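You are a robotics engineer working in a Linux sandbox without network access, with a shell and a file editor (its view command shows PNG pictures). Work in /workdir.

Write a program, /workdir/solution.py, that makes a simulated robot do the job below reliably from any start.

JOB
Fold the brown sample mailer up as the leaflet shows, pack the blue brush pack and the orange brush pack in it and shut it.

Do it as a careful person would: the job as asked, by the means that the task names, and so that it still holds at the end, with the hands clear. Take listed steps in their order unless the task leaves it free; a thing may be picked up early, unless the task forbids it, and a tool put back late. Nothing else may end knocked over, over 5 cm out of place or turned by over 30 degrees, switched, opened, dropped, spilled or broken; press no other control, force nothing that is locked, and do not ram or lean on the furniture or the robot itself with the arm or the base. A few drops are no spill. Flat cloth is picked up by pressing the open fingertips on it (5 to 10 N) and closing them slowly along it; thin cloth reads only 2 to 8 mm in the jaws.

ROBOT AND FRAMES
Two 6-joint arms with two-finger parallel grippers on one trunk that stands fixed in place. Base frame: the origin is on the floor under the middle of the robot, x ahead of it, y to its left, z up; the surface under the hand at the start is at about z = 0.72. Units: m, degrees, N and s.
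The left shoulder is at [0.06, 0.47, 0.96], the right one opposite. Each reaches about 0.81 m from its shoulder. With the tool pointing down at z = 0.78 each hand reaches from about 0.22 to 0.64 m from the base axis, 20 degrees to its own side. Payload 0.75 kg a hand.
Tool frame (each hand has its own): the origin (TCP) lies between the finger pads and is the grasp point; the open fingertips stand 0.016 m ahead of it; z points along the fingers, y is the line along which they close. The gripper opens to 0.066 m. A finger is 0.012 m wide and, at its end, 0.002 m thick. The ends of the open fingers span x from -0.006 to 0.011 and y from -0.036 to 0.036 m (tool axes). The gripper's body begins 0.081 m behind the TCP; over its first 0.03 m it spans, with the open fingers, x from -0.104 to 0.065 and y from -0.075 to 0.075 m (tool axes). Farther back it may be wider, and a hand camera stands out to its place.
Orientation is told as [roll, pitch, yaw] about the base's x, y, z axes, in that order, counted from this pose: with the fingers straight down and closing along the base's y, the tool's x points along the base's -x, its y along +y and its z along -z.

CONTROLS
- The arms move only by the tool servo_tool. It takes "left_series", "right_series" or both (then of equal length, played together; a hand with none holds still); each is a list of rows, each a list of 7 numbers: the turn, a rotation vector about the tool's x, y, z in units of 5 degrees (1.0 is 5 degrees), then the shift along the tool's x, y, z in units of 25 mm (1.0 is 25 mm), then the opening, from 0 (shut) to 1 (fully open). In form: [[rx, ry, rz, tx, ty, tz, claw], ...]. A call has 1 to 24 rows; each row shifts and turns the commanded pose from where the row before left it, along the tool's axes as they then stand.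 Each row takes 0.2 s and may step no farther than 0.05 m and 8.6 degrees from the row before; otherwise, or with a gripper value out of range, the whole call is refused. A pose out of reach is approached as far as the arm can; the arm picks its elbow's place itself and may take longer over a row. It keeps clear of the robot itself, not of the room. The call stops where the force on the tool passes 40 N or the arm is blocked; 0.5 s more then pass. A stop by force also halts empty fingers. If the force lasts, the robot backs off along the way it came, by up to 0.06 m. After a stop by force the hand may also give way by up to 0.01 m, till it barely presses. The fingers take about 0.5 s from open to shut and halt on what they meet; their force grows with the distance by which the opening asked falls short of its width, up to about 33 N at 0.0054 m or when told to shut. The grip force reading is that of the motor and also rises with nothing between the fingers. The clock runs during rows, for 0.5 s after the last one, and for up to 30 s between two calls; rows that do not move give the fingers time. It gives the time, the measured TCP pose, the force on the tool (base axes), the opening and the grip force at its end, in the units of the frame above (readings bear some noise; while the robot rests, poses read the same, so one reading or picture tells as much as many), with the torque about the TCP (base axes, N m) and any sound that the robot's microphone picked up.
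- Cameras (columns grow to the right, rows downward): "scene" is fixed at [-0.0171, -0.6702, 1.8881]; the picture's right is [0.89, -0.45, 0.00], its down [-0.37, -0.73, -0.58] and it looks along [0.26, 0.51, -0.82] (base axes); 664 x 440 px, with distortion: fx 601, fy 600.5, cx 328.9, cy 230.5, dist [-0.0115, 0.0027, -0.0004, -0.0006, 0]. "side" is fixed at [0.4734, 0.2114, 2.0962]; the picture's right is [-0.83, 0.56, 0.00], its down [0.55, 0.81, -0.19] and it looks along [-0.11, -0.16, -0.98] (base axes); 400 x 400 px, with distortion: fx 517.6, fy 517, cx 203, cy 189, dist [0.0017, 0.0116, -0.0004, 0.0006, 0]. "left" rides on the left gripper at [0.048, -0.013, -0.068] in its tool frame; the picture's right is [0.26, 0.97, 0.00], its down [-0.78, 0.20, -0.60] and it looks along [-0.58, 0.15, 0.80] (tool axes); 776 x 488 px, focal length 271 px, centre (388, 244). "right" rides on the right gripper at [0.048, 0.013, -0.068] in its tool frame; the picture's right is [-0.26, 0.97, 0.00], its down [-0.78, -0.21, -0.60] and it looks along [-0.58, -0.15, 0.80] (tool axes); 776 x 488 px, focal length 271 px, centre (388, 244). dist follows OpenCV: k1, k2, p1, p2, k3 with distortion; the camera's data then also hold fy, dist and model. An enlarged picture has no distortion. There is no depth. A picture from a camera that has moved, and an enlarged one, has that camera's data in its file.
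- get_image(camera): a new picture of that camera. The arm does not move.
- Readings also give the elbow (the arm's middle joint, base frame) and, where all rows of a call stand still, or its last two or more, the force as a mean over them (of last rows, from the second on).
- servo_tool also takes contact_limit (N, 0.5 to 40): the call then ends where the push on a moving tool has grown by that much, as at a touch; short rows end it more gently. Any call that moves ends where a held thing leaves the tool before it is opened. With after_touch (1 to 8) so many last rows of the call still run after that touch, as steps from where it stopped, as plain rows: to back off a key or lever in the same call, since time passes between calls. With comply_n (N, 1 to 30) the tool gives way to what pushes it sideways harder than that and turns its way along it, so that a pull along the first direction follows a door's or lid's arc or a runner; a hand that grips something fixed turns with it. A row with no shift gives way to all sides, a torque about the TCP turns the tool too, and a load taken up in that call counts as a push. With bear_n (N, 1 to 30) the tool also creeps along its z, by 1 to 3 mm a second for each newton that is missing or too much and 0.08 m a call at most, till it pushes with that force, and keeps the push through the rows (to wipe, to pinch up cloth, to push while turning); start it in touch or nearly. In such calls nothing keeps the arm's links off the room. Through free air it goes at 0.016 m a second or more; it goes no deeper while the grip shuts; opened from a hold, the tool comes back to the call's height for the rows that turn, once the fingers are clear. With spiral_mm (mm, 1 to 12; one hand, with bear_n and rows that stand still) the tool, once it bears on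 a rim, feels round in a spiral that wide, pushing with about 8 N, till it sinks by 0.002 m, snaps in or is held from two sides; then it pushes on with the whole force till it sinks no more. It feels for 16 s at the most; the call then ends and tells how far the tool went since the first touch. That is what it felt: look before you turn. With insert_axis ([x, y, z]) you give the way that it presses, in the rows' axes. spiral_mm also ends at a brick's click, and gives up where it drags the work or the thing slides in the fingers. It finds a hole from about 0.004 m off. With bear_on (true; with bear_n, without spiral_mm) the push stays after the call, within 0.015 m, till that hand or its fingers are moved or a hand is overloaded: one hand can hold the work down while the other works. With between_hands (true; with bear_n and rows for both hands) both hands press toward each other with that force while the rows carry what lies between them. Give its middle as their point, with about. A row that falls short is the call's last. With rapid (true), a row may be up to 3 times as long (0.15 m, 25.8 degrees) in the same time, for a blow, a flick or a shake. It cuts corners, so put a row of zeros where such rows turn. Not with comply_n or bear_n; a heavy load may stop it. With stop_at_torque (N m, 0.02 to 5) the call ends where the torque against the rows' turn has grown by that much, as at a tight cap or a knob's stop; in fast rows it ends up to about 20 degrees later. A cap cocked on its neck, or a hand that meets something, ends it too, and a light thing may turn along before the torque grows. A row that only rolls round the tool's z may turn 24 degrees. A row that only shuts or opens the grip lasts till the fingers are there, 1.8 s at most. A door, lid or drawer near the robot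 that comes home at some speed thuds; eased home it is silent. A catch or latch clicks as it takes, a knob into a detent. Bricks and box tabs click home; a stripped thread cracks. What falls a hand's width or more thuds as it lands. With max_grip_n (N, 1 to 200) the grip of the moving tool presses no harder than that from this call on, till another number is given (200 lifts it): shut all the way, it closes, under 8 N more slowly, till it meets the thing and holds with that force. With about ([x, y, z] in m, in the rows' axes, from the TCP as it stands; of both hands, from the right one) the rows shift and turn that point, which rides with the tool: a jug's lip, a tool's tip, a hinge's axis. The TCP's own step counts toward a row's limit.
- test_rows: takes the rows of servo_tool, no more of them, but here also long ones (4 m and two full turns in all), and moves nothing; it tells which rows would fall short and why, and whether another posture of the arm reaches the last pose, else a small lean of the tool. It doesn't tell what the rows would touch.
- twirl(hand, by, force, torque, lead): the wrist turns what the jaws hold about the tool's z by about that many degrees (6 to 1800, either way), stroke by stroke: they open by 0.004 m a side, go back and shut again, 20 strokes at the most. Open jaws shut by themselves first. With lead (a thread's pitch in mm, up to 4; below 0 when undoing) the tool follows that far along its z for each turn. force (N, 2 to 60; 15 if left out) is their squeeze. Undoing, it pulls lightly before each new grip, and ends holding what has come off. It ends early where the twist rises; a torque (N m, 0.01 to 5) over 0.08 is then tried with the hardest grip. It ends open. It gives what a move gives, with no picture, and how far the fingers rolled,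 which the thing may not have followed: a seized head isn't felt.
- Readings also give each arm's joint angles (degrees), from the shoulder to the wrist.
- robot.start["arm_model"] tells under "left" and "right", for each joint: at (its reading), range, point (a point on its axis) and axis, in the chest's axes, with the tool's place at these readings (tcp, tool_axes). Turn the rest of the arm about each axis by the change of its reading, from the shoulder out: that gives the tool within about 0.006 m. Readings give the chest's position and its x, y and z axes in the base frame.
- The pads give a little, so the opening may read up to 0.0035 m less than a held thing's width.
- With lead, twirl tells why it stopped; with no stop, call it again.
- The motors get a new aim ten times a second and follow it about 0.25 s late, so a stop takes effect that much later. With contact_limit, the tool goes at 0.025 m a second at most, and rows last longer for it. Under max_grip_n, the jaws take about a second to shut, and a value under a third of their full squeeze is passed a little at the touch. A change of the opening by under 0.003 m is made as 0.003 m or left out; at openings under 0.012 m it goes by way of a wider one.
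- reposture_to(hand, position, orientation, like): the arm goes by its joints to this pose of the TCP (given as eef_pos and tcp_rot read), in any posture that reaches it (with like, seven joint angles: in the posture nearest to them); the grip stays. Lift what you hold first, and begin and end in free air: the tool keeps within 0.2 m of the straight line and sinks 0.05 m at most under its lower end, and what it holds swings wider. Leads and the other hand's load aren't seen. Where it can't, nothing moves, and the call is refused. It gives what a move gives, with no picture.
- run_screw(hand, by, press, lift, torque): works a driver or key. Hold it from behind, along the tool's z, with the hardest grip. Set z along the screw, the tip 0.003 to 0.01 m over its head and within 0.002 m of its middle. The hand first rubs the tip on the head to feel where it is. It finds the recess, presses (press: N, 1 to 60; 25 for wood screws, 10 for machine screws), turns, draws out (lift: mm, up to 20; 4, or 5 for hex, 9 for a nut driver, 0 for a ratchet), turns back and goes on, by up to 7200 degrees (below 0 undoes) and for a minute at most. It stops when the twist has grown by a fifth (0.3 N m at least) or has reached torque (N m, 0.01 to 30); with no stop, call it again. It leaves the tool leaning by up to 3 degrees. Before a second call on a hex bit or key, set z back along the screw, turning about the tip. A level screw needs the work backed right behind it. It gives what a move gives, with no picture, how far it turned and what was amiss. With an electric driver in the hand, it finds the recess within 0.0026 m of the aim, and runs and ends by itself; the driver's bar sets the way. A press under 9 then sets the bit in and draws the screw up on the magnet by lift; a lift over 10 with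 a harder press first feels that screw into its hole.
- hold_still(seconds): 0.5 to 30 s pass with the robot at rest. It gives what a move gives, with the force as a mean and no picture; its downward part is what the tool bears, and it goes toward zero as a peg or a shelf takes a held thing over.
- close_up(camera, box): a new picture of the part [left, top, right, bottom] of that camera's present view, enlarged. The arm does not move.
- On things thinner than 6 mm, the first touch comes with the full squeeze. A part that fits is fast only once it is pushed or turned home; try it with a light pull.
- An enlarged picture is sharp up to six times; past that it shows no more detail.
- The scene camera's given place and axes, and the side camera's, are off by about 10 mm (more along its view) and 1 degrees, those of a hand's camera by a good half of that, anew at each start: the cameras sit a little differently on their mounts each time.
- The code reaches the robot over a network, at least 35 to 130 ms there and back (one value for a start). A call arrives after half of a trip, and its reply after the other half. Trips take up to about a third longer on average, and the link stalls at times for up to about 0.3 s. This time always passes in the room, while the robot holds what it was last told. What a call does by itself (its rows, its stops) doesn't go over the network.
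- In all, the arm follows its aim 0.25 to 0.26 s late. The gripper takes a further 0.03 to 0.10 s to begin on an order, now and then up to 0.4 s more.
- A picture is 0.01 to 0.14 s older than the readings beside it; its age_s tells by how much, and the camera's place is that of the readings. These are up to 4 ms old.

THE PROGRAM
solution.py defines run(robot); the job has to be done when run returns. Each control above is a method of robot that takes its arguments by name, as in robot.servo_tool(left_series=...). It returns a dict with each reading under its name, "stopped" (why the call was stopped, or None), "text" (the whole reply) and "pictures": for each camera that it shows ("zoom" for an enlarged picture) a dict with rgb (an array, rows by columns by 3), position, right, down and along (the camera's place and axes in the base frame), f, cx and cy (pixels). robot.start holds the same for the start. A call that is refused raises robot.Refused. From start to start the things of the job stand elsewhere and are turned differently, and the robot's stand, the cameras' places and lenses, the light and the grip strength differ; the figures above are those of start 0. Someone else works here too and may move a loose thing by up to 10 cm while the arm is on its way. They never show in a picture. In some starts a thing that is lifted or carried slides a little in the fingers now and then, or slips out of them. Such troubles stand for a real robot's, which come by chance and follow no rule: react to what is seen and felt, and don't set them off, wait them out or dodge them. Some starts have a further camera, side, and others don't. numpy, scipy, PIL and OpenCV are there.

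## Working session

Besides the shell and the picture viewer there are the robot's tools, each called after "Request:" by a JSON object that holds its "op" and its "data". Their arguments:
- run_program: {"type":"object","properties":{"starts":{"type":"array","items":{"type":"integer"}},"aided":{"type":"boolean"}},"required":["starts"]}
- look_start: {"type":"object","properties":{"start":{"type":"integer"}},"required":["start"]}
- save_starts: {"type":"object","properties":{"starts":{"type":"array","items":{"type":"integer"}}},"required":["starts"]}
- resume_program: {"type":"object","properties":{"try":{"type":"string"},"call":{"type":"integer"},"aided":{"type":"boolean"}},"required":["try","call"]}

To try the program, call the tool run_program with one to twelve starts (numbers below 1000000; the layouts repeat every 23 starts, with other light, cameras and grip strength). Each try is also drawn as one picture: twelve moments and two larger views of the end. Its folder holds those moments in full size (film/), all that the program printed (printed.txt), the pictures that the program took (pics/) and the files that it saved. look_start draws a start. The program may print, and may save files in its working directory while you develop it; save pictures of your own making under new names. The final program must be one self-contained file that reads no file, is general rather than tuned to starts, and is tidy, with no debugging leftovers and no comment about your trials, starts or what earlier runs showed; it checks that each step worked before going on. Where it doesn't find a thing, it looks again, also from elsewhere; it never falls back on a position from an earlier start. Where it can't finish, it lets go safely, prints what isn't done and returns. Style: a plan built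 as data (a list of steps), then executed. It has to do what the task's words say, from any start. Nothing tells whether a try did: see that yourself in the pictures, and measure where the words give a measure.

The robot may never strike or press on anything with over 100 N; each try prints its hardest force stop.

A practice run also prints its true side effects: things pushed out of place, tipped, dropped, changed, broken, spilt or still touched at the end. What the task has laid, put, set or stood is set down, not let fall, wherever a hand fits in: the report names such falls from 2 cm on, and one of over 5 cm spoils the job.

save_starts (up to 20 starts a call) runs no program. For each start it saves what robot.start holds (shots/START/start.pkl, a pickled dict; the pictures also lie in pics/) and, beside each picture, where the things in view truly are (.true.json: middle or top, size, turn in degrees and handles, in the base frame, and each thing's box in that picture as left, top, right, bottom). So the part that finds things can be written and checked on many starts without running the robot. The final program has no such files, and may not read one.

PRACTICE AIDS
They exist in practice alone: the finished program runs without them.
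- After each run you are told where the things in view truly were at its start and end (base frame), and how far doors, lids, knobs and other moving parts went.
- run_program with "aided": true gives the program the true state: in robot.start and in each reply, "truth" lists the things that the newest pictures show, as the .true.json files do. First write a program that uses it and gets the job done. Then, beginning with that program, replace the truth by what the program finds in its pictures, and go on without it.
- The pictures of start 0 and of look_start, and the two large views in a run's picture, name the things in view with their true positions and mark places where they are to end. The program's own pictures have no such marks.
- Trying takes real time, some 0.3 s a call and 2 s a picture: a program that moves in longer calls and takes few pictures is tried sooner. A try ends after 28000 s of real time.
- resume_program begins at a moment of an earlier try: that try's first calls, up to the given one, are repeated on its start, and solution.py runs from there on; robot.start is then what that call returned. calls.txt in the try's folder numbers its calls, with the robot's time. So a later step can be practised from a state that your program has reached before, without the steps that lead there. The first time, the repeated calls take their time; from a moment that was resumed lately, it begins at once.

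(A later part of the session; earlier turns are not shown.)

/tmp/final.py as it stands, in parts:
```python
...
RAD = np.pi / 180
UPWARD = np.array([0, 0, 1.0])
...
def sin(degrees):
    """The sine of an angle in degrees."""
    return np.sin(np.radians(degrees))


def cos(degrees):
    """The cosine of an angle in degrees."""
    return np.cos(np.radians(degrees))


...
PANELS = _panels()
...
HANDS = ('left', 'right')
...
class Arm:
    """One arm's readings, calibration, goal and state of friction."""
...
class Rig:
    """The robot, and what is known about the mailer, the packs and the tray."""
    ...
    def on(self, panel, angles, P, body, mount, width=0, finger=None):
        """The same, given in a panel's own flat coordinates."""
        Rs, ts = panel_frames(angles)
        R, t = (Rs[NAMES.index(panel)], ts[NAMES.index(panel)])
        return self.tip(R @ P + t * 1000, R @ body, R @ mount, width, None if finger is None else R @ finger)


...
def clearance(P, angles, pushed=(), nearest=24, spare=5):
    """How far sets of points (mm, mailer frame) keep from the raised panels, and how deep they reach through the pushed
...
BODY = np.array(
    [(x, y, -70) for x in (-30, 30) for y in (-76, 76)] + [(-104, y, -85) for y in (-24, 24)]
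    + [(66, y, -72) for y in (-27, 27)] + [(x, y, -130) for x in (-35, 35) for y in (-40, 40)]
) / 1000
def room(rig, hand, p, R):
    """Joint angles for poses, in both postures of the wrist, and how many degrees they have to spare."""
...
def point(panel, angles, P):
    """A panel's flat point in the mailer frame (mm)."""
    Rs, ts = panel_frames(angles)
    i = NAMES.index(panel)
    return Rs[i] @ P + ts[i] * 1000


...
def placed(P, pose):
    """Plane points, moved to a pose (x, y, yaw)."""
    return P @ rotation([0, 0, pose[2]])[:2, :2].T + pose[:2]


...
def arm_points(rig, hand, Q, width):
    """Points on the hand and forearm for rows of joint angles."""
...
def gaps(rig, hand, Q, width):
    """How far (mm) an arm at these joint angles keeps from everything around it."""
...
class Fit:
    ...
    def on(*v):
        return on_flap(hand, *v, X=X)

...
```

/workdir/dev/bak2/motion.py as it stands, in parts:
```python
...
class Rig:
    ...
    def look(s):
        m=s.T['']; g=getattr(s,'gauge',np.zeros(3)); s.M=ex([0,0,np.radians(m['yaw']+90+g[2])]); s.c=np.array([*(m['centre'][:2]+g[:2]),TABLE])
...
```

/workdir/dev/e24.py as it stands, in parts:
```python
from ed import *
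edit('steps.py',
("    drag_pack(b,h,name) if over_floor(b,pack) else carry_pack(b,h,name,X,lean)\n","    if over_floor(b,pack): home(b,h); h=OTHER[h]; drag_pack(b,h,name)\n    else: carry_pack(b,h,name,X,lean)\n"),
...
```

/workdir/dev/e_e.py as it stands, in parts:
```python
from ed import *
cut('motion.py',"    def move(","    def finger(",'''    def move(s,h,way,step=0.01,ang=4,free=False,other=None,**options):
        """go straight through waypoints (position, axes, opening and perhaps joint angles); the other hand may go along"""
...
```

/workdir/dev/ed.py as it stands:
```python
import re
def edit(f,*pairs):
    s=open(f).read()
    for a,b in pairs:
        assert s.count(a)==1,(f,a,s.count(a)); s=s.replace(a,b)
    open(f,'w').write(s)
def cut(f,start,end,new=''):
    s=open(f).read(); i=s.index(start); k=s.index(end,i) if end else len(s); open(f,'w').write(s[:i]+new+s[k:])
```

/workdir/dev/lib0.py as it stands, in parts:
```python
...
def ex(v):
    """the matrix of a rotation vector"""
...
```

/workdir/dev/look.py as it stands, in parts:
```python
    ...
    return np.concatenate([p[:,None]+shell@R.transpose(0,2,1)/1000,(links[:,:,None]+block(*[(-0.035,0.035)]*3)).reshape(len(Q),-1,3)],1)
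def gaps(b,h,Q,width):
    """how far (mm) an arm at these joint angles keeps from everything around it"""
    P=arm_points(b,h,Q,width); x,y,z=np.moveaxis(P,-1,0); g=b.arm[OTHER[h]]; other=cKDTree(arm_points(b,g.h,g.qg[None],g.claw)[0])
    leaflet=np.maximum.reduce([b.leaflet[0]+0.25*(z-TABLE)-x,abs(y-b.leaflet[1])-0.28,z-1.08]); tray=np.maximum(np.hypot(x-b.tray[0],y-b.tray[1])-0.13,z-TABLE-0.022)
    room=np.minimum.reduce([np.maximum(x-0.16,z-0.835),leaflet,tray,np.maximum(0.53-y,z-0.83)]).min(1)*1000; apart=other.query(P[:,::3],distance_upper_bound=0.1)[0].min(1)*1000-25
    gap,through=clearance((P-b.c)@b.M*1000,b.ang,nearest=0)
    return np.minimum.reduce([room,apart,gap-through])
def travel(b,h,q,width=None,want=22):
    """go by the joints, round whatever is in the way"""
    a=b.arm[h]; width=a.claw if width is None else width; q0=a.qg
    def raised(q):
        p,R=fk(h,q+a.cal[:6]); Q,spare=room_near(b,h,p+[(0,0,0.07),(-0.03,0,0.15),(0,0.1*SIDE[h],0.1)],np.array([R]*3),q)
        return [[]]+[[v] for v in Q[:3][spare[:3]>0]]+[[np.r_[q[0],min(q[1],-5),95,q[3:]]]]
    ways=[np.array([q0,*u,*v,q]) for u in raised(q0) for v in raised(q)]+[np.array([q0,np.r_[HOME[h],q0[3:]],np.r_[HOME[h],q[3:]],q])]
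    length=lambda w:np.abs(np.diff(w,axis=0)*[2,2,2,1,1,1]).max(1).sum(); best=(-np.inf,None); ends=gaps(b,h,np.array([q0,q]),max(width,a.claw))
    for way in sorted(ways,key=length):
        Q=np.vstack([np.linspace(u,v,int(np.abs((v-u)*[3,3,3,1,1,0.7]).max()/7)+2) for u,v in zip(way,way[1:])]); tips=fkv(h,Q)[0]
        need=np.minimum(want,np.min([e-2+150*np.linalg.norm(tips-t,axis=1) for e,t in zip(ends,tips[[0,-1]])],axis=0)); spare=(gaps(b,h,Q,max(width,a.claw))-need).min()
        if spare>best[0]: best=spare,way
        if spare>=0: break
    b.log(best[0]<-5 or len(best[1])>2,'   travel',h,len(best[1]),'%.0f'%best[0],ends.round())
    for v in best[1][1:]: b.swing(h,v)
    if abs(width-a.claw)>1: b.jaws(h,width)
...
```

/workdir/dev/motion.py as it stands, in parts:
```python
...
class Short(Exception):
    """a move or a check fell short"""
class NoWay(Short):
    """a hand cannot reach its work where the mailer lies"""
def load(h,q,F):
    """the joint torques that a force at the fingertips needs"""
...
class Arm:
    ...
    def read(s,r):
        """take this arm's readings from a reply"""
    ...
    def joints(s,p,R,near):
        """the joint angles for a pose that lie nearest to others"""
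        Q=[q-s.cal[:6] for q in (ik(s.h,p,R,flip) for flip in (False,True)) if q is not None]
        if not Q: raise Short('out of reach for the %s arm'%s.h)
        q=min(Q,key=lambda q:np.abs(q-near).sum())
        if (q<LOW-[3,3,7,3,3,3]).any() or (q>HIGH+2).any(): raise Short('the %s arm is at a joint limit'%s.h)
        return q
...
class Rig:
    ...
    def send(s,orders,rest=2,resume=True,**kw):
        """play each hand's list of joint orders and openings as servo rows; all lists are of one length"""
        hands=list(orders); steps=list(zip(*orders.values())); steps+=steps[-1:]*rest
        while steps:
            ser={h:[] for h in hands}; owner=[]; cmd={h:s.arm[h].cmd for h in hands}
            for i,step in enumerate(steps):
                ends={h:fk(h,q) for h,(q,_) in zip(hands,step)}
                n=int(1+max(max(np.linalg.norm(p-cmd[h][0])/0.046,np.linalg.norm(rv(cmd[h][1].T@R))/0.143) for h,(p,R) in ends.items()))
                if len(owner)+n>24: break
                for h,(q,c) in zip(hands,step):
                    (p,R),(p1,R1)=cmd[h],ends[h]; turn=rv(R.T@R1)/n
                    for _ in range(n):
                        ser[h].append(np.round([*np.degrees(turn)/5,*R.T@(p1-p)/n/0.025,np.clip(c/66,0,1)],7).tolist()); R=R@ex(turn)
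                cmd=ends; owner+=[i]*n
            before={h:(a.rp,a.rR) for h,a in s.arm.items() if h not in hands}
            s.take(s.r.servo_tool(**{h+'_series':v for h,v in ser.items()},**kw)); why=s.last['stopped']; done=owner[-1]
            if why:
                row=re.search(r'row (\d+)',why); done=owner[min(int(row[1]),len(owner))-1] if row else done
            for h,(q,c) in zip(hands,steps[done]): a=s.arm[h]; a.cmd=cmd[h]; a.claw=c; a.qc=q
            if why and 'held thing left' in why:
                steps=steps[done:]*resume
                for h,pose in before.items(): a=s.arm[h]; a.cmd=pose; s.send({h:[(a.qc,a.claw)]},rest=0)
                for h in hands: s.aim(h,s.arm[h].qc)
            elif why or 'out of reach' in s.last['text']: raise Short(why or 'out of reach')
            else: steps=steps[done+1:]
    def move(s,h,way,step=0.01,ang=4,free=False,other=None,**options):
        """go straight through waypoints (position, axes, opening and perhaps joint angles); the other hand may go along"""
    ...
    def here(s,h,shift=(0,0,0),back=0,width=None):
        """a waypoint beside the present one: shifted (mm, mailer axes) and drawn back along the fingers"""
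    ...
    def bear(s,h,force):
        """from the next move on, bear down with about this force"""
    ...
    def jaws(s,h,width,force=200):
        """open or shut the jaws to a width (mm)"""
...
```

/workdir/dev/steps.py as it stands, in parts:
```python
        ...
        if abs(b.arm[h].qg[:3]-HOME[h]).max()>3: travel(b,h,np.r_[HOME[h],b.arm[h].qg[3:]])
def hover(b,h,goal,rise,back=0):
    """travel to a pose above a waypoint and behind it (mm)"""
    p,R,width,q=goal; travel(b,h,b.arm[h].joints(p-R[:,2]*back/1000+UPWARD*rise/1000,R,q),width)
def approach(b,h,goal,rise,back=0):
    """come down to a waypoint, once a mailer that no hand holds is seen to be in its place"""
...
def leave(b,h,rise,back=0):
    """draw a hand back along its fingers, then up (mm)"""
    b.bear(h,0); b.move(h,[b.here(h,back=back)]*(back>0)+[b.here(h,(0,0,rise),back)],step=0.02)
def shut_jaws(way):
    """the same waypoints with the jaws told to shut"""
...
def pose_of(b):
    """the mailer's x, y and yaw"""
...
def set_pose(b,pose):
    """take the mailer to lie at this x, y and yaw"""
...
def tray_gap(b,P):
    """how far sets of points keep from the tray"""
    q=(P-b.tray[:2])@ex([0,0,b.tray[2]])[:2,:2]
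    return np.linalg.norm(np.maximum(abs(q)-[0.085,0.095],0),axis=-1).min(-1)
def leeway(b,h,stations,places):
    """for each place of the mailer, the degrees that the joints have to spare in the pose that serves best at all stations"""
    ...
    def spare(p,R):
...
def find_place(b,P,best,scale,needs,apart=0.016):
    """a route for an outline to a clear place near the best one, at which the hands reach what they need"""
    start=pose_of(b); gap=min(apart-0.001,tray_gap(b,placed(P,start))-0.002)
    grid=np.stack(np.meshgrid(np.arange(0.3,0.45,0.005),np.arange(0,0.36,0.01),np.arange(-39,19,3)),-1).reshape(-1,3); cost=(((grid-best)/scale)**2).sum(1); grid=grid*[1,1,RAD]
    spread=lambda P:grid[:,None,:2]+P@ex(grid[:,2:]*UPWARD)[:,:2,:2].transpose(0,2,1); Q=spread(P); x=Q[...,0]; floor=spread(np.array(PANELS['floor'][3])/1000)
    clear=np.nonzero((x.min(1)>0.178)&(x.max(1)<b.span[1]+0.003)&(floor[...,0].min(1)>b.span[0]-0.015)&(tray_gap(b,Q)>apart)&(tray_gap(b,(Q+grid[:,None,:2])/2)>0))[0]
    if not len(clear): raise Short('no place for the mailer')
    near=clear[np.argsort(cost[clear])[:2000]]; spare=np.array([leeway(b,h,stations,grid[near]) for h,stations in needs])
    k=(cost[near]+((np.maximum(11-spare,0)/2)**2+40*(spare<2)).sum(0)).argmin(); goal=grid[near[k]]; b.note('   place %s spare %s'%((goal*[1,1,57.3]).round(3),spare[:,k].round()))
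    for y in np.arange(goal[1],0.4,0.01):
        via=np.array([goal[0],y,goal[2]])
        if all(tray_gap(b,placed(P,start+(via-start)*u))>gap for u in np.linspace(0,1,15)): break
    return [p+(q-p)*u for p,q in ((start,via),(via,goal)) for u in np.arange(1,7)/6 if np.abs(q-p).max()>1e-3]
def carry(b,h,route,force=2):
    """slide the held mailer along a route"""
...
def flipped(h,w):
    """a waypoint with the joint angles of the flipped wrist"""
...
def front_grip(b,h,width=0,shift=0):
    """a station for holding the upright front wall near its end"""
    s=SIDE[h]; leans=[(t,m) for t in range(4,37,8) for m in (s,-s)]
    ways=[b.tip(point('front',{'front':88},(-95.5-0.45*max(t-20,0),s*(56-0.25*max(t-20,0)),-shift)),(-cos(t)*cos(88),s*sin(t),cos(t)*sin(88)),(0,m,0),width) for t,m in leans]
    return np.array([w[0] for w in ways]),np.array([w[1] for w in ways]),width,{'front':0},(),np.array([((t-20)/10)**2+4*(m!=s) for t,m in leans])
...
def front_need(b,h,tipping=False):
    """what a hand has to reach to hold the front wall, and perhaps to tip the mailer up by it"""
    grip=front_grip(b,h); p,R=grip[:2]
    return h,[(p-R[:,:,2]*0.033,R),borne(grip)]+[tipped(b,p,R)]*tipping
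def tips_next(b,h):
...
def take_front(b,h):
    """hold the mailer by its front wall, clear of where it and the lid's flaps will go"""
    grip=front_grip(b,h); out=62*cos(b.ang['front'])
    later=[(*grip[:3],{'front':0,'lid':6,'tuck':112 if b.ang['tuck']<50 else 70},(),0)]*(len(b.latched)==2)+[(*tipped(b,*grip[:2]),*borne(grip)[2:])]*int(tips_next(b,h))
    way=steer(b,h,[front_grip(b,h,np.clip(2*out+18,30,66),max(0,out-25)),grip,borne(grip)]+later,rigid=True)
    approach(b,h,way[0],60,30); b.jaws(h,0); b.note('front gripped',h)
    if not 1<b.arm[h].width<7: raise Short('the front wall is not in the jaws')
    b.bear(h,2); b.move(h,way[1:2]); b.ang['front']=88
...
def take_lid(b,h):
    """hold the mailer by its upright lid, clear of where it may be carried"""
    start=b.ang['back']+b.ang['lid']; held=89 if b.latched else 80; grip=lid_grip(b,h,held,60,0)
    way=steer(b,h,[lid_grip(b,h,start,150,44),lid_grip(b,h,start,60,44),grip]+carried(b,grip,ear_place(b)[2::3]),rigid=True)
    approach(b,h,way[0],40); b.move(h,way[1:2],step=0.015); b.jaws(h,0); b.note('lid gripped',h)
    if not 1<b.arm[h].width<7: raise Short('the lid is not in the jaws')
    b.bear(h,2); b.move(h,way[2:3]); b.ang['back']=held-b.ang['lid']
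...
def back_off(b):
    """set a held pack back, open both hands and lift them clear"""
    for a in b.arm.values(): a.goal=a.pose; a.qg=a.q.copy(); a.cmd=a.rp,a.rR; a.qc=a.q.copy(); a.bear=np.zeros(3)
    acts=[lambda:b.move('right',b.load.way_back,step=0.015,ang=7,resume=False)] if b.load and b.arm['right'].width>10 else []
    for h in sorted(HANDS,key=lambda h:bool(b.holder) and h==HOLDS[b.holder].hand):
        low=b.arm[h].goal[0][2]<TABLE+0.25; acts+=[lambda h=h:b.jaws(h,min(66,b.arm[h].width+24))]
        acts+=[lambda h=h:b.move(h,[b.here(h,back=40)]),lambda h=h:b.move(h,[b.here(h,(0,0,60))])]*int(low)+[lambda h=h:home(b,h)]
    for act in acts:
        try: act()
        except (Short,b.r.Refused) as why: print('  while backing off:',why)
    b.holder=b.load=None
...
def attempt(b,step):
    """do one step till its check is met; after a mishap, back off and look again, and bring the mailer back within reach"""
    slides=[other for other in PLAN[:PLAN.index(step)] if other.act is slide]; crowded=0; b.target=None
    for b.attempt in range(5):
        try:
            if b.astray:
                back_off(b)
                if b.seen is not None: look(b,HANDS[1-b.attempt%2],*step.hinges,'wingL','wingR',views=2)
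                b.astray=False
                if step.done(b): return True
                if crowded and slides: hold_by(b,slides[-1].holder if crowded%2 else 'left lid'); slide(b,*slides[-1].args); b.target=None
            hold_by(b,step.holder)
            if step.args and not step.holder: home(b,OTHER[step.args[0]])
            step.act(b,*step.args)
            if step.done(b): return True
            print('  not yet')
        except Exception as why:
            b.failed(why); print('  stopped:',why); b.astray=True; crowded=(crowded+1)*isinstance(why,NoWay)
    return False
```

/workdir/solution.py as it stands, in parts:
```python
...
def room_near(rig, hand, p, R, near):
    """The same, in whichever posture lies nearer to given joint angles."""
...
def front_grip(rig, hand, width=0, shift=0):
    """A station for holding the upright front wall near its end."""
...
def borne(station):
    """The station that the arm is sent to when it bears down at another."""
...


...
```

```bash
cd /workdir; awk '/^== 1 /{f=1} /^== 6 /{f=0} f' runs/061_start118/log.txt | grep -vE "^(crimp|   steer|pressed|bite|rolled|let go)" | cut -c1-200; python3 - <<'E'
import glob,pickle,numpy as np
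for c in (42,116,158,210,214,218,224,231,248):
  for f in glob.glob(f'runs/061_start118/k{c:03d}.pkl'):
    d=pickle.load(open(f,'rb')); T=d['T']; print(c,d['cam'],{k:(np.round(T[k]['centre'][:2],3).tolist(),T[k]['yaw']) for k in ('','black sample tray','orange brush pack','blue brush pack') if k in T})
d=pickle.load(open('runs/061_start118/st6.pkl','rb'))[1]; print(d['tray'],d['span'],d['gauge'])
E
ls runs/061_start118/k*.pkl | xargs -n1 basename | tr '\n' ' ' | cut -c200-500
```

```text
== 1 fold the front wall up 66.7 42 real 152
   look#45 v1 hit 1.00/87 err [ 0.2 -0.4  0.2]  glance
down l[-116    1    4] F[ 2  1 11] w0  |m [0 0] 0 t0 
nudged l[-94   3   4] F[-3  2  4] w0  |m [16  0] 0 t0 
   look#54 v1 hit 0.98/188 err [1.  1.6 0. ]  
   look#57 v1 hit 1.00/95 err [ 0.8  0.5 -0. ]  glance
down l[-115    1    3] F[ 1  0 11] w0  |m [-1 -2] -0 t0 
nudged l[-107    3    3] F[-6  2  5] w0  |m [ 4 -2] -0 t0 
   look#66 v1 hit 0.98/181 err [ 0.6  1.1 -0.2]  
   look#69 v1 hit 1.00/110 err [ 1.2 -0.7 -0.1]  glance
   look#83 v1 hit 0.95/96 err [ 1.1  0.3 -0.3] front 25+0  
   place [0.345 0.23  6.   ] spare [6.]
   look#85 v1 hit 1.00/108 err [ 2.  -0.5 -0.6]  glance
back l[-82 -42   3] F[ 1 -2  1] w66 front=39 |m [ 0 -1] 0 t0 
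pinched l[-55 -40   3] F[-8  3 15] w2 front=90 |m [-5  0] -1 t0 
   place [0.345 0.23  6.   ] spare [6.]
carried to [0.345 0.23  6.   ] l[-48 -39   3] F[-1  5  5] w2  |m [1 3] -0 t0 
over l[-42 -41   8] F[-7  3  9] w9 front=129 |m [-1 -1] -0 t0 
off l[-51 -42   3] F[ 2 -4  3] w40 front=72 fearL=-1 fearR=-1 |m [ 6 -1] -0 t0 
   look#116 v1 hit 0.99/164 moved [8 1 0] err [1.9 1.2 0.3] front 72-1  
   look#118 v2 hit 0.99/335 moved [8 1 0] err [2.2 1.3 0.2] front 72-0  
== 2 lift a back ear 226.9 118 real 533
   look#122 v1 hit 0.98/138 err [0.5 0.6 0.2]  glance
   look#142 v1 hit 0.99/181 err [3.2 1.2 0.1] bearL 23-1  
== 3 raise the back wall 280.6 142 real 647
   travel left 4 4 [69. 29.]
before l[ 98 135  35] F[-4  0  1] w66  |m [-3 -1] -0 t0 
ear gripped l[ 98 100  15] F[-3  1  1] w2 bearL=45 |m [-3 -1] -0 t1 
roll l[ 39 104  50] F[-1 -4  2] w2 back=101 bearL=-2 outerR=-1 |m [-4 -1] 1 t0 
rest l[ 70 105  44] F[ 2  0 -2] w40 back=50 bearL=12 |m [-4 -1] 1 t0 
   travel left 3 2 [12. 37.]
   look#158 v1 hit 0.94/180 err [ 2.4  0.3 -0.7] back 50+0 bearL 12-0  
== 4 crease the back wall 324.0 158 real 764
   travel left 3 1 [ 38. -11.]
wall gripped l[89 80 47] F[ 2  0 -2] w0 tuck=-1 wingL=2 outerR=-0 |m [-34  -6] 9 t0 
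   Short Short the back wall is not in the jaws [('press_back', 998)]
stopped l[89 80 47] F[ 2  0 -2] w0 r[  20 -202    5] F[-1  1 15] w0  |m [-34  -6] 9 t0 
   pose [0.355 0.23  6.108] ('left', array([  -5.,   51.,  100., -117.,  -82.,   71.]), array([  -5.,   49.,  100., -117.,  -82.,   71.])) ('right', array([ 45.,  62.,  57.,  42.,  56., -71.]), array(
  stopped: the back wall is not in the jaws
   look#175 v1 hit 0.87/144 moved [-24 -16  10] err [ 3.6  0.  -0.7] back 48+0 wingL 1-0 wingR 0+0 OFF 
   travel left 3 13 [59. 35.]
   look#178 v2 hit 0.91/337 moved [-25 -16  10] err [ 2.7  0.  -0.7] back 48+0 wingL 1+2 wingR 0-1  
   look#182 v1 hit 0.99/83 err [ 1.1 -0.6 -0.7]  glance
   travel left 3 2 [249. -15.]
wall gripped l[88 81 44] F[-3  1  1] w2 front=71 back=47 bearL=4 |m [-3  0] 1 t0 
roll l[25 80 51] F[ 3 -3  2] w2 back=119 bearL=2 |m [-1 -1] -0 t0 
open l[ 1 85 41] F[-1 -1  1] w50 bearL=3 |m [-3  0] 1 t0 
push l[-5 84 27] F[2 1 6] w50 back=135 bearL=-0 |m [-3  0] 1 t0 
off l[42 85 55] F[-1  0  2] w56 back=84 bearL=-2 bearR=-4 |m [-4 -1] 1 t0 
   travel left 3 1 [37. 36.]
   look#208 v1 hit 0.96/177 err [ 1.7  0.2 -0.1] front 70-0 back 84+0 lid 1+0  
   look#210 v2 hit 0.96/315 err [ 1.7  0.2 -0.1] front 70-0 back 84+0 lid 1+0  
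== 5 bring the mailer near 441.3 210 real 1022
   look#214 v1 hit 0.96/215 err [ 2.2  0.1 -0.4] back 83+0  
   place [  0.355   0.16  -24.002] spare [32. 16.  7. 23.]
   look#217 v1 hit 0.94/215 err [ 2.9 -1.8 -0.2]  glance
lid gripped l[58 60 78] F[-1  1  3] w2 front=70 |m [-4  0] 0 t0 
   look#225 v1 hit 0.89/100 moved [-5  1 -1] err [ 1.5 -0.2 -0.2] back 77-0  
   place [  0.355   0.16  -24.002] spare [32. 16.  7. 23.]
carried to [  0.355   0.16  -24.002] l[67 62 77] F[-4  1  4] w2 back=78 |m [ 0 -1] 2 t0 
   travel right 3 12 [250.  34.]
   look#231 v1 hit 0.98/117 err [ 0.7  0.8 -0.9] back 78-0  
42 left {'': ([0.325, 0.267], -90.0), 'black sample tray': ([0.387, -0.138], 150.0), 'orange brush pack': ([0.352, -0.118], -120.0), 'blue brush pack': ([0.422, -0.158], -120.0)}
116 left {'': ([0.356, 0.229], -85.0), 'black sample tray': ([0.387, -0.138], 150.0), 'orange brush pack': ([0.352, -0.118], -120.0), 'blue brush pack': ([0.422, -0.158], -120.0)}
158 left {'': ([0.354, 0.229], -84.0), 'black sample tray': ([0.387, -0.138], 150.0), 'orange brush pack': ([0.352, -0.118], -120.0), 'blue brush pack': ([0.422, -0.158], -120.0)}
210 left {'': ([0.328, 0.212], -74.0), 'black sample tray': ([0.387, -0.138], 150.0), 'orange brush pack': ([0.352, -0.118], -120.0), 'blue brush pack': ([0.422, -0.158], -120.0)}
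214 left {'': ([0.327, 0.21], -74.0), 'black sample tray': ([0.387, -0.138], 150.0), 'orange brush pack': ([0.352, -0.118], -120.0), 'blue brush pack': ([0.422, -0.158], -120.0)}
231 right {'': ([0.356, 0.157], -113.0), 'black sample tray': ([0.387, -0.138], 150.0), 'orange brush pack': ([0.321, -0.164], -101.0), 'blue brush pack': ([0.398, -0.179], -101.0)}
248 left {'': ([0.349, 0.158], -113.0), 'black sample tray': ([0.387, -0.138], 150.0), 'orange brush pack': ([0.321, -0.164], -101.0), 'blue brush pack': ([0.398, -0.179], -101.0)}
[ 0.386     -0.136     -0.4712389] (np.float64(0.20843476763445992), np.float64(0.6188005633438849)) [-0.00141902  0.00087333  0.82331494]
083.pkl k085.pkl k116.pkl k118.pkl k122.pkl k142.pkl k158.pkl k175.pkl k178.pkl k182.pkl k208.pkl k210.pkl k214.pkl k217.pkl k225.pkl k231.pkl k248.pkl k250.pkl k252.pkl k257.pkl k266.pkl k277.pkl k283.pkl k288.pkl k296.pkl k308.pkl k316.pkl k323.pkl k326.pkl k328.pkl k332.pkl k340.pkl k347.pkl k353.
```

```bash
cd /workdir/dev; grep -h -A0 "would meet" ../runs/05[4-9]*/log.txt ../runs/06*/log.txt | cut -c1-170 | sort | uniq -c | head -20; cat > x12.py <<'E'
import sys,os,pickle
for _f in ('lib0','kin','model','motion','plan','see','look','fit','track','packs','steps'): exec(compile(open(f'/workdir/dev/{_f}.py').read(),_f,'exec'))
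np.set_printoptions(precision=3,suppress=True,linewidth=170)
class B: 
    def note(s,*a,**k): print(*a)
    def steered(s,*a): pass
    def log(s,*a): pass
    tip=Rig.tip; on=Rig.on
def state(run,k):
    n,d,arms=pickle.load(open(f'/workdir/runs/{run}/st{k}.pkl','rb')); b=B(); b.__dict__.update(d); b.arm={h:Arm(h) for h in HANDS}
    for h in HANDS: b.arm[h].__dict__.update(arms[h])
    return b
if __name__=='__main__':
    b=state('061_start118',8); h='right'; print(b.arm[h].cal[:6])
    for q in ([75,53,72,-52,46,-113],[73,53,69,-48,45,-109]):
        p,R,e,w=[v[0] for v in fkv(h,np.array([q],float))]; Bp=p+BODY@R.T; print('tcp',p,'wrist',w,'elbow',e); m=np.maximum(Bp[:,0]-0.179,Bp[:,2]-0.855); print(BODY[m.argmin()],Bp[m.argmin()],m.min())
    set_pose(b,np.array([0.347,0.162,-23.2*RAD])); s=-1
    leans=[(t,m) for t in range(4,53,8) for m in (s,-s)]
    ways=[b.tip(point('front',{'front':88},(-95.5-0.45*max(t-20,0),s*(56-0.25*max(t-20,0)),0)),(-cos(t)*cos(88),s*sin(t),cos(t)*sin(88)),(0,m,0),0) for t,m in leans]
    p,R=np.array([w[0] for w in ways]),np.array([w[1] for w in ways])
    for name,pp in (('grip',p),('back',p-R[:,:,2]*0.033),('up',p-R[:,:,2]*0.033+UPWARD*0.07),('up only',p+UPWARD*0.03),('up only',p+UPWARD*0.09),('borne',p-UPWARD*0.012)):
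        q,sp=room(b,h,pp,R); sp=sp.reshape(2,-1).max(0); print(name,sp[::2].round(),sp[1::2].round())
    q,sp=room(b,h,p,R); print(q[:len(p)].round()[4:])
    b=state('061_start118',5); b.arm['left'].qg
    Q=np.array([b.arm['left'].qg]); 
    b=state('061_start118',4); h='left'; out=(1,0,0); w=b.on('back',{'back':b.ang['back']},(109,150,0),(sin(25),cos(25),0),out,44); q=b.arm[h].joints(w[0]+UPWARD*0.04,w[1],flipped(h,w)[3])
    P=arm_points(b,h,q[None],44); print('hover',q,gaps(b,h,q[None],44),gaps(b,h,q[None],66),clearance((P-b.c)@b.M*1000,b.ang,nearest=0),P[0].min(0),P[0].max(0),b.leaflet)
    print(PANELS['bearL'][3],PANELS['wingL'][3])
E
python3 x12.py; grep -B6 "Short.*has been moved" ../runs/059_start102/log.txt | cut -c1-200; grep -h -A1 "^== 4 " ../runs/059*/log.txt ../runs/061*/log.txt | grep travel | tr '\n' ';'
```

```text
      1   ! left hand out of reach, approached as far as the arm can: row 1 (row 1: the arm would meet the robot's body; short by 0.005 m and 1.0 degrees)
      1   ! left hand out of reach, approached as far as the arm can: row 1 (row 1: the arm would meet the robot's body; short by 0.006 m and 1.0 degrees)
      1   ! left hand out of reach, approached as far as the arm can: row 1 (row 1: the arm would meet the robot's body; short by 0.01 m and 2.0 degrees)
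      1   ! left hand out of reach, approached as far as the arm can: row 9 (row 9: the arm would meet the other arm; short by 0.008 m and 0.0 degrees)
      2   ! right hand out of reach, approached as far as the arm can: row 1 (row 1: the arm would meet the robot's body; short by 0.003 m and 0.0 degrees)
      1   ! right hand out of reach, approached as far as the arm can: row 1 (row 1: the arm would meet the robot's body; short by 0.005 m and 0.0 degrees)
      1   ! right hand out of reach, approached as far as the arm can: row 1 (row 1: the arm would meet the robot's body; short by 0.038 m and 3.0 degrees)
      1   ! right hand out of reach, approached as far as the arm can: row 23 (row 23: the arm would meet the robot's body; short by 0.002 m and 3.0 degrees)
      8 --
[-0.129  0.404 -0.4    0.666 -0.052  1.213]
tcp [0.321 0.065 0.769] wrist [0.195 0.034 0.921] elbow [ 0.131 -0.204  1.093]
[-0.035 -0.04  -0.13 ] [0.198 0.053 0.835] 0.018516240533455464
tcp [0.336 0.073 0.779] wrist [0.215 0.037 0.934] elbow [ 0.141 -0.206  1.093]
[-0.104 -0.024 -0.085] [0.207 0.028 0.777] 0.028021414971422964
grip [-13.  -5.  -4.  -1.  -3.  -4.  -4.] [-13.  -1.   2.   0.  -1.  -2.  -3.]
back [-13.  -5.  -3.  -1.  -5.  -9. -11.] [-13.   5.   7.   3.  -2.  -8. -10.]
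up [-13.  -6.  -4.  -2.   1.   8.   7.] [-13.  -4.  20.  27.  29.  21.  13.]
up only [-13.  -5.  -4.  -2.  -3.  -4.  -4.] [-13.   1.   6.   3.  -0.  -2.  -3.]
up only [-13.  -6.  -5.  -3.   0.   7.  14.] [-13. -13.  16.  22.  26.  20.  20.]
borne [-13.  -5.  -3.  -1.  -3.  -4.  -4.] [-13.  -2.   2.   0.  -1.  -2.  -3.]
[[  72.   56.   55.   -5.   49. -175.]
 [  71.   58.   51.   -5.   51.    5.]
 [  72.   51.   67.   -8.   34. -172.]
 [  72.   52.   64.   -7.   36.    8.]
 [  72.   48.   76.  -14.   21. -166.]
 [  72.   49.   73.  -13.   22.   13.]
 [  72.   47.   82.  -37.    8. -143.]
 [  72.   47.   81.  -32.   10.   32.]
 [  72.   47.   87. -140.    8.  -40.]
 [  72.   47.   86. -132.    7.  132.]]
hover [ -14.478   45.866  100.334 -125.183  -88.771   72.552] [-10.744] [-10.744] (array([22.257]), array([0.])) [0.271 0.387 0.767] [0.538 0.623 1.163] (np.float64(0.6113500642506012), np.float64(0.26787333255586887))
[(54.8, 90), (54.8, 134), (58.8, 138), (96.5, 138), (111, 113), (112.6, 90)] [(117.5, 82), (118.5, 91), (122, 101), (128, 111), (136, 119.5), (147, 128.5), (160, 137), (189.3, 137), (209, 82)]
   look#158 v2 hit 0.94/284 moved [-8 -1  3] err [ 0.4 -0.2  0. ] front 73+0 back 83-0 lid 1+0  
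== 5 bring the mailer near 331.9 158 real 701
   look#162 v1 hit 0.98/154 err [-0.1  0.3  0. ] back 82-0  
   place [ 0.355  0.12  -3.   ] spare [28. 18. 17. 16.]
   steer 12 (89,90,-8) (89,89,-7)
   look#165 v1 hit 0.95/142 moved [ 6 -1 -4] err [-0.4 -2.3  0.3]  glance
   Short Short the mailer has been moved [('hold_by', 1018), ('take_lid', 991), ('approach', 795), ('glance', 713)]
   travel left 4 2 [36. -1.];   travel left 3 2 [51. 10.];   travel left 3 2 [51.  7.];   travel left 3 2 [48. 10.];   travel left 3 2 [49.  8.];   travel left 4 2 [35.  4.];   travel left 3 2 [49.  8.];   travel left 3 2 [ 36. -11.];   travel left 4 2 [ 37. -12.];   travel left 4 2 [35.  8.];   travel left 3 2 [52.  7.];   travel left 3 1 [ 38. -11.];   travel left 3 2 [51.  7.];
```

```bash
cd /workdir/dev; sed -n '350p' ../runs/061_start118/solution.py | cut -c1-120; cat > x13.py <<'E'
exec(open('x12.py').read().split("if __name__")[0])
b=state('061_start118',8); h='right'
for c in (316,328,353):
    d=pickle.load(open(f'../runs/061_start118/k{c}.pkl','rb')); print(c,d['cam'],d['wanted'],d['pose']*[1,1,57.3],d['ang']['front'])
set_pose(b,np.array([0.347,0.162,-23.2*RAD])); b.ang['front']=70
grip=front_grip(b,h); out=62*cos(b.ang['front'])
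for st in [front_grip(b,h,np.clip(2*out+18,30,66),max(0,out-25)),grip,borne(grip)]:
    p,R=st[:2]; q,sp=room(b,h,p,R); print(sp.round(1)); print(np.min([sp]+[room_near(b,h,p+UPWARD*up-R[:,:,2]*0.033,R,q)[1] for up in (0,0.07)],axis=0).round(1))
print(b.ang)
E
python3 x13.py; awk '/^== 8 /{f=1} /^== 9 /{f=0} f' ../runs/061_start118/log.txt | cut -c1-170 | head -24
```

```text
        if not len(i): raise NoWay('no way for the %s hand'%h)
316 right ('front',) [  0.348   0.163 -22.091] 71.47785264575715
328 left ('back',) [  0.347   0.163 -22.912] 69.31205701878183
353 right ('front',) [  0.348   0.164 -24.349] 68.82795121187202
[-13.3 -13.3  -5.1  -1.1  -3.5   2.1  -1.3   0.3  -2.7  -1.2 -13.3 -13.3  -6.2  -6.3  -4.7  -4.9  -2.2  -2.6  -2.6  -1.2]
[-13.3 -13.3  -5.6  -3.9  -4.2   2.1  -2.3   0.3  -5.2  -2.4 -13.3 -13.3  -6.4  -6.4  -5.2  -5.3  -3.3  -3.6  -5.2  -2.4]
[-13.3 -13.3  -5.1  -1.1  -3.5   2.1  -1.3   0.3  -2.7  -1.2 -13.3 -13.3  -6.2  -6.3  -4.7  -4.9  -2.2  -2.6  -2.6  -1.2]
[-13.3 -13.3  -5.6  -3.9  -4.2   2.1  -2.3   0.3  -5.2  -2.4 -13.3 -13.3  -6.4  -6.4  -5.2  -5.3  -3.3  -3.6  -5.2  -2.4]
[-13.3 -13.3  -5.   -2.1  -3.4   2.1  -1.3   0.3  -2.7  -1.2 -13.3 -13.3  -6.2  -6.3  -4.7  -4.8  -2.   -2.3  -2.7  -1.2]
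[-13.3 -13.3  -5.5  -2.1  -4.1  -0.5  -5.5  -3.9  -7.8  -6.3 -13.3 -13.3  -6.4  -6.4  -5.1  -5.3  -5.5  -3.9  -7.8  -6.3]
{'front': 70, 'back': np.float64(75.29290357820544), 'lid': np.float64(3.5353125956502702), 'tuck': np.float64(-0.3550672019170081), 'fearL': np.float64(-1.6883610874919108), 'bearL': np.float64(91.23835948462956), 'wingL': np.float64(-2.7348712519081344), 'outerL': np.float64(0.2993006353582311), 'topL': np.float64(0.2358458219683602), 'innerL': np.float64(0.26195719890920693), 'fearR': np.float64(-0.2987663970347142), 'bearR': np.float64(94.32289137248179), 'wingR': np.float64(-11.355827909425525), 'outerR': np.float64(3.65207340867164), 'topR': np.float64(-1.0659064825913704), 'innerR': np.float64(-1.2427865363571124)}
== 8 turn the left front ear in 694.3 308 real 1704
   travel right 3 23 [275.  45.]
   look#316 v1 hit 0.99/205 err [ 2.1  0.9 -0. ] front 70-0  
   Short NoWay no way for the right hand [('hold_by', 1073), ('take_front', 1033), ('steer', 350)]
stopped l[ 68 173 516] F[ 1  0 -1] w66 r[ 23 -67 173] F[0 2 1] w66 lid=0 wingR=-10 |m [-2 -1] 0 t0 
   pose [  0.347   0.162 -23.202] ('left', array([   5.,  -15.,  104., -104.,  -48.,   85.]), array([   5.,  -16.,  104., -104.,  -48.,   85.])) ('right', array([58., 46.
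  stopped: no way for the right hand
   look#323 v1 hit 0.98/181 err [1.2 2.6 0.2] fearL -1+2 wingL -0-0 wingR -10+0  
   travel left 3 6 [54. 34.]
   look#326 v2 hit 0.96/303 err [1.8 2.2 0.3] fearL -1+1 wingL -0+0 wingR -10-1  
   look#328 v1 hit 0.96/258 err [1.7 2.3 0.1] back 75-2  
   place [  0.355   0.16  -24.002] spare [32. 16.  7. 23.]
   steer 38 (81,88,-33) (81,88,-43)
   travel left 3 2 [46. 23.]
   look#332 v1 hit 0.86/121 err [2.6 2.3 0.3]  glance
lid gripped l[73 59 77] F[1 1 0] w2  |m [-1 -2] -0 t0 
   travel right 3 6 [217.  33.]
   look#340 v1 hit 0.98/123 err [ 0.5  0.2 -0.1] back 79-1  
   place [  0.355   0.16  -24.002] spare [32. 16.  7. 23.]
   travel right 3 8 [ 30. 224.]
carried to [  0.355   0.16  -24.002] l[63 62 77] F[-5  0  4] w2 lid=4 |m [-9  0] 1 t0 
   travel right 3 8 [224.  30.]
   look#347 v1 hit 0.98/134 moved [-7  4  0] err [ 1.9  1.4 -0.2] back 74+1  
   travel right 3 1 [27. 34.]
```

```bash
cd /workdir; for s in 100 98; do grep -B7 -A8 "Short.*pack is not in the jaws" runs/059_start$s/log.txt | cut -c1-190; echo; done; sed -n 1,40p dev/build.py | cut -c1-200; cat dev/tfinal.py
```

```text
== 17 pack the blue brush pack 972.1 406 real 2527
   look#411 v1 hit 0.98/131 err [ 0.  -0.9 -0.4] back 89-1 lid 1+2  
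   blue b at [ 199. -214.   13.] tilt 0  0.86 err [ 2. -1. -0.] yaw 0.4 true tilt 0
   blue b at [ 199. -214.   14.] tilt 1  0.80 err [ 2. -1.  1.] yaw 0.5 true tilt 0
   steer 73 (31,-103,93) (35,-128,103) (35,-128,103)
   blue b at [ 199. -213.   14.] tilt 1  0.85 err [ 2. -0.  1.] yaw 0.4 true tilt 0
pack gripped r[ 201 -251   17] F[1 0 2] w0  |m [0 1] 0 t0 
   Short Short the blue brush pack is not in the jaws [('pack_in', 1164), ('carry_pack', 1153)]
stopped l[116 269 396] F[1 0 0] w29 r[ 201 -251   17] F[1 0 2] w0  |m [0 1] 0 t0 
  stopped: the blue brush pack is not in the jaws
   travel left 3 13 [272.  35.]
   look#429 v1 hit 0.96/212 err [ 1.4 -1.2 -0.3] wingL 1+1 wingR 0+1  
   look#431 v2 hit 0.96/401 err [ 1.7 -0.1 -0.1] wingL 1+0 wingR 0+1  
   travel left 3 20 [ 45. 272.]
   look#436 v1 hit 0.99/208 err [ 1.2 -0.7 -0.3] back 89-1 lid 1+1  
   travel right 3 8 [ 30. 136.]

   look#470 v1 hit 0.99/221 err [-1.4 -1.5  0.2] back 89-1 lid 1+2  
   blue b at [  51. -358.   13.] tilt 0  0.87 err [-0.  3. -0.] yaw -0.6 true tilt 0
   blue b at [  50. -359.   13.] tilt 0  0.73 err [-1.  2.  0.] yaw -0.0 true tilt 0
   steer 61 (30,-73,-73) (31,-132,-78) (31,-132,-78)
   blue b at [  50. -362.   13.] tilt 0  0.77 err [-1. -2.  0.] yaw -0.1 true tilt 0
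pack gripped r[  63 -402   11] F[-3 -1  1] w37  |m [1 1] -0 t0 
  ! stopped in row 5 (right hand): the held thing left the tool; the commanded pose is now the measured one
   Short Short the blue brush pack is not in the jaws [('pack_in', 1164), ('carry_pack', 1153)]
stopped l[137 231 400] F[ 0 -1 -2] w30 r[  61 -403   63] F[ 2  1 -3] w0  |m [1 1] -0 t0 
  stopped: the blue brush pack is not in the jaws
   travel left 3 13 [226.  35.]
   look#491 v1 hit 0.99/205 err [-0.9 -0.8  0.4] wingL -0+1 wingR 0+1  
   look#493 v2 hit 0.96/383 err [-1.5 -0.5  0.6] wingL -0+0 wingR 0+1  
   travel left 3 18 [ 45. 273.]
   look#498 v1 hit 1.00/219 err [-1.5 -1.4  0.2] back 89-1 lid 1+2  
   blue b at [  54. -361.   13.] tilt 0  0.87 err [ 1.  2. -0.] yaw -0.3 true tilt 0

"""build.py [out]: the clean, self-contained program"""
import ast,re,sys,io,tokenize,textwrap,builtins
W=120; FILES='lib0 kin model motion plan see look fit track packs steps main'.split()
AIDS=set('upd truth keep want compare verdict found log steered st angles note fine failed'.split())
HEAD='''"""Fold the brown sample mailer, pack both brush packs in it and shut it.

PLAN, near the end of this file, lists the steps; run() carries them out and checks each one in the hand cameras'
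pictures before it goes on. The mailer is modelled as 17 hinged panels. Its frame has the origin under the middle of
its floor, X toward the lid and Y to the left. Lengths are in m in the base frame and in mm in the mailer and tool
frames; angles are in degrees, and each hinge runs from 0 (flat) to 90 (shut).

A waypoint is (position, axes, opening in mm), perhaps with joint angles. A station is a choice of waypoints that all
put the fingers at one place; steer() picks from each station the one that keeps the hand clear and its joints free.
"""
'''
src=''.join(open(f'/workdir/dev/{f}.py').read()+'\n' for f in FILES)
src=re.sub(r'^(#+) (.*)$',lambda m:'__comment__(%r,%r)'%(m[1],m[2]),src,flags=re.M); tree=ast.parse(src)
def is_aid(n): return isinstance(n,ast.Expr) and isinstance(n.value,ast.Call) and isinstance(f:=n.value.func,ast.Attribute) and f.attr in AIDS and isinstance(f.value,ast.Name) and f.value.id in 'bs'
for n in ast.walk(tree):
    for k in ('body','orelse'):
        v=getattr(n,k,None)
        if not isinstance(v,list) or not v: continue
        v[:]=[x for x in v if not is_aid(x)]; assert v,n.lineno
        for i,x in enumerate(v):
            if isinstance(x,ast.Assign) and isinstance(x.value,ast.Lambda) and isinstance(x.targets[0],ast.Name): v[i]=ast.FunctionDef(x.targets[0].id,x.value.args,[ast.Return(x.value.body)],[],lineno
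    if isinstance(n,(ast.FunctionDef,ast.ClassDef)) and (d:=ast.get_docstring(n)): n.body[0].value.value=d[0].upper()+d[1:]+'.'
def names(n): return [x for x in ast.walk(n) if isinstance(x,(ast.Name,ast.arg))]
ident=lambda x:x.id if isinstance(x,ast.Name) else x.arg
def rename(n,old,new):
    all_=names(n)
    if any(ident(x)==old for x in all_): assert not any(ident(x)==new for x in all_),(getattr(n,'name',n),old,new)
    for x in all_:
        if ident(x)==old: setattr(x,'id' if isinstance(x,ast.Name) else 'arg',new)
def stores(n,v): return sum(ident(x)==v and (isinstance(x,ast.arg) or isinstance(x.ctx,ast.Store)) for x in names(n))
GLOBAL=dict(rv='rotvec',ex='rotation',rpy2R='from_rpy',R2rpy='to_rpy',ikv='ik_rows',fkv='fk_rows',rot='about_axis',UP='UPPER_ARM',FORE='FOREARM',HAND='HAND_LENGTH',KP='STIFFNESS',S_PANEL='EDGE_PANEL',
ATTR=dict(M='axes',c='centre',ang='angles',r='robot',h='hand',qg='q_goal',qc='q_sent',rp='p_read',rR='R_read',cmd='sent',claw='opening')
for o,n in GLOBAL.items(): rename(tree,o,n)
for x in ast.walk(tree):
    if isinstance(x,ast.FunctionDef): x.name=GLOBAL.get(x.name,x.name)
    if isinstance(x,ast.Attribute): x.attr=ATTR.get(x.attr,x.attr)
import sys,time,sim
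G={}; exec(compile(open('/workdir/solution.py').read(),'solution','exec'),G)
r=sim.Robot(int(sys.argv[1]),mu_f=0.9,mu_c=0.7,mu_t=0.6); t0=time.time()
G['print']=lambda *a:print('%.0f'%(time.time()-t0),*a,flush=True)
G['run'](r)
```

```bash
cd /workdir/dev; python3 - <<'E'
from ed import *
edit('look.py',
('''def gaps(b,h,Q,width):
    """how far (mm) an arm at these joint angles keeps from everything around it"""''','''def margins(b,h,Q,width):
    """how far (mm) an arm at these joint angles keeps from the room, from the other arm and from the mailer"""'''),
('''    return np.minimum.reduce([room,apart,gap-through])
''','''    return np.c_[room,apart,gap-through]
def gaps(b,h,Q,width):
    """how far (mm) an arm at these joint angles keeps from everything around it"""
    return margins(b,h,Q,width).min(1)
'''),
("ends=gaps(b,h,np.array([q0,q]),max(width,a.claw))","ends=margins(b,h,np.array([q0,q]),max(width,a.claw))"),
("e-2+150*np.linalg.norm(tips-t,axis=1) for e,t in zip(ends,tips[[0,-1]])],axis=0)); spare=(gaps(b,h,Q,max(width,a.claw))-need).min()","e-2+150*np.linalg.norm(tips-t,axis=1)[:,None] for e,t in zip(ends,tips[[0,-1]])],axis=0)); spare=(margins(b,h,Q,max(width,a.claw))-need).min()"),
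("'%.0f'%best[0],ends.round())","'%.0f'%best[0],ends.round().ravel())"))
edit('motion.py',
("if not Q: raise Short('out of reach for the %s arm'%s.h)","if not Q: raise NoWay('out of reach for the %s arm'%s.h)"),
("raise Short('the %s arm is at a joint limit'%s.h)","raise NoWay('the %s arm is at a joint limit'%s.h)"),
("""            elif why or 'out of reach' in s.last['text']: raise Short(why or 'out of reach')
""","""            elif why: raise Short(why)
            elif 'out of reach' in s.last['text']: raise NoWay('out of reach')
"""))
edit('steps.py',
('''def hover(b,h,goal,rise,back=0):
    """travel to a pose above a waypoint and behind it (mm)"""
    p,R,width,q=goal; travel(b,h,b.arm[h].joints(p-R[:,2]*back/1000+UPWARD*rise/1000,R,q),width)
''','''def stand_off(b,h,goal,*offsets):
    """a waypoint above another and behind it, by the first of these offsets (mm) that the arm has room for"""
    p,R,width,q=goal; P=np.array([p+(UPWARD*rise-R[:,2]*back)/1000 for rise,back in offsets]); spare=room_near(b,h,P,np.array([R]*len(P)),q)[1]
    return P[np.minimum(spare[:len(P)],-1.5).argmax()],R,width
def hover(b,h,goal,rise,back=0):
    """travel to a pose above a waypoint and behind it (mm)"""
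    p,R,width=stand_off(b,h,goal,(rise,back),(rise,33),(0.7*rise,33)); travel(b,h,b.arm[h].joints(p,R,goal[3]),width)
'''),
('''    """draw a hand back along its fingers, then up (mm)"""
    b.bear(h,0); b.move(h,[b.here(h,back=back)]*(back>0)+[b.here(h,(0,0,rise),back)],step=0.02)
''','''    """draw a hand back along its fingers, then up (mm); where the arm lacks the room, it cuts the corner"""
    start=*b.here(h),b.arm[h].qg; corner=stand_off(b,h,start,(0,back),(0.3*rise,back),(0.3*rise,0.6*back),(0.3*rise,0)); b.bear(h,0)
    b.move(h,[corner]*(back>0)+[stand_off(b,h,start,(rise,back),(rise,33),(0.7*rise,33),(rise,0))],step=0.02)
'''),
('''    """how far sets of points keep from the tray"""
    q=(P-b.tray[:2])@ex([0,0,b.tray[2]])[:2,:2]
    return np.linalg.norm(np.maximum(abs(q)-[0.085,0.095],0),axis=-1).min(-1)
''','''    """how far sets of points keep from the tray; below zero where they reach into it"""
    q=abs((P-b.tray[:2])@ex([0,0,b.tray[2]])[:2,:2])-[0.085,0.095]
    return (np.linalg.norm(np.maximum(q,0),axis=-1)+np.minimum(q.max(-1),0)).min(-1)
def route_to(b,P,goal,apart):
    """the poses on the way to a place, by the least detour that keeps an outline off the tray"""
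    start=pose_of(b); gap=lambda pose:tray_gap(b,placed(P,pose)); least=min(apart,gap(start))-0.002
    detours=np.array([[start,(start[0],max(y*out,start[1]),start[2]),(goal[0],y,goal[2]),goal] for y in np.arange(goal[1],0.4,0.01) for out in (0,1)])
    routes=[[p+(q-p)*u for p,q in zip(stops,stops[1:]) for u in np.arange(1,19)/18 if np.abs(q-p).max()>1e-3] for stops in detours]
    b.note('   route %d'%np.argmax([min([least,*map(gap,route)]) for route in routes])+' start gap %.3f worst %.3f'%(gap(start),max(min([least,*map(gap,route)]) for route in routes)))
    return max(routes,key=lambda route:min([least,*map(gap,route)]))[2::3]
'''),
('''    start=pose_of(b); gap=min(apart-0.001,tray_gap(b,placed(P,start))-0.002)
''',''),
('''    for y in np.arange(goal[1],0.4,0.01):
        via=np.array([goal[0],y,goal[2]])
        if all(tray_gap(b,placed(P,start+(via-start)*u))>gap for u in np.linspace(0,1,15)): break
    return [p+(q-p)*u for p,q in ((start,via),(via,goal)) for u in np.arange(1,7)/6 if np.abs(q-p).max()>1e-3]
''','''    return route_to(b,P,goal,apart)
'''),
("leans=[(t,m) for t in range(4,37,8) for m in (s,-s)]","leans=[(t,m) for t in range(4,37,4) for m in (s,-s)]"),
('''    """what a hand has to reach to hold the front wall, and perhaps to tip the mailer up by it"""''','''    """what a hand has to reach to hold the front wall, also after a small drift, and perhaps to tip the mailer up by it"""'''),
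("return h,[(p-R[:,:,2]*0.033,R),borne(grip)]+","return h,[(p-R[:,:,2]*0.033,R),borne(grip),(p-b.M[:,0]*0.006,R)]+"),
("grip,borne(grip)]+later,rigid=True)","grip,borne(grip),*later,grip],rigid=True)"),
("approach(b,h,way[0],40); b.move(h,way[1:2],step=0.015); b.jaws(h,0); b.note('lid gripped',h)","approach(b,h,way[0],40,15); b.move(h,way[1:2],step=0.015); b.jaws(h,0); b.note('lid gripped',h)"),
("acts+=[lambda h=h:b.move(h,[b.here(h,back=40)]),lambda h=h:b.move(h,[b.here(h,(0,0,60))])]*int(low)+","acts+=[lambda h=h:leave(b,h,0,40),lambda h=h:leave(b,h,60)]*int(low)+"),
("""    for b.attempt in range(5):
        try:""","""    for tries in range(8):
        b.attempt=min(tries,4)
        try:"""),
("look(b,HANDS[1-b.attempt%2],","look(b,HANDS[1-tries%2],"))
E
grep -n "NoWay" *.py | grep -v -E "^(final|steps_old|x)" | cut -c1-140; grep -n "def placed" -A3 model.py | cut -c1-200
```

```text
motion.py:13:class NoWay(Short):
motion.py:40:        if not Q: raise NoWay('out of reach for the %s arm'%s.h)
motion.py:42:        if (q<LOW-[3,3,7,3,3,3]).any() or (q>HIGH+2).any(): raise NoWay('the %s arm is at a joint limit'%s.h)
motion.py:100:            elif 'out of reach' in s.last['text']: raise NoWay('out of reach')
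plan.py:63:        if not len(i): raise NoWay('no way for the %s hand'%h)
plan.py:74:    if total[0]>1e4: raise NoWay('no way for the %s hand'%h)
steps.py:413:    except NoWay:
steps.py:530:            b.failed(why); print('  stopped:',why); b.astray=True; crowded=(crowded+1)*isinstance(why,NoWay)
```

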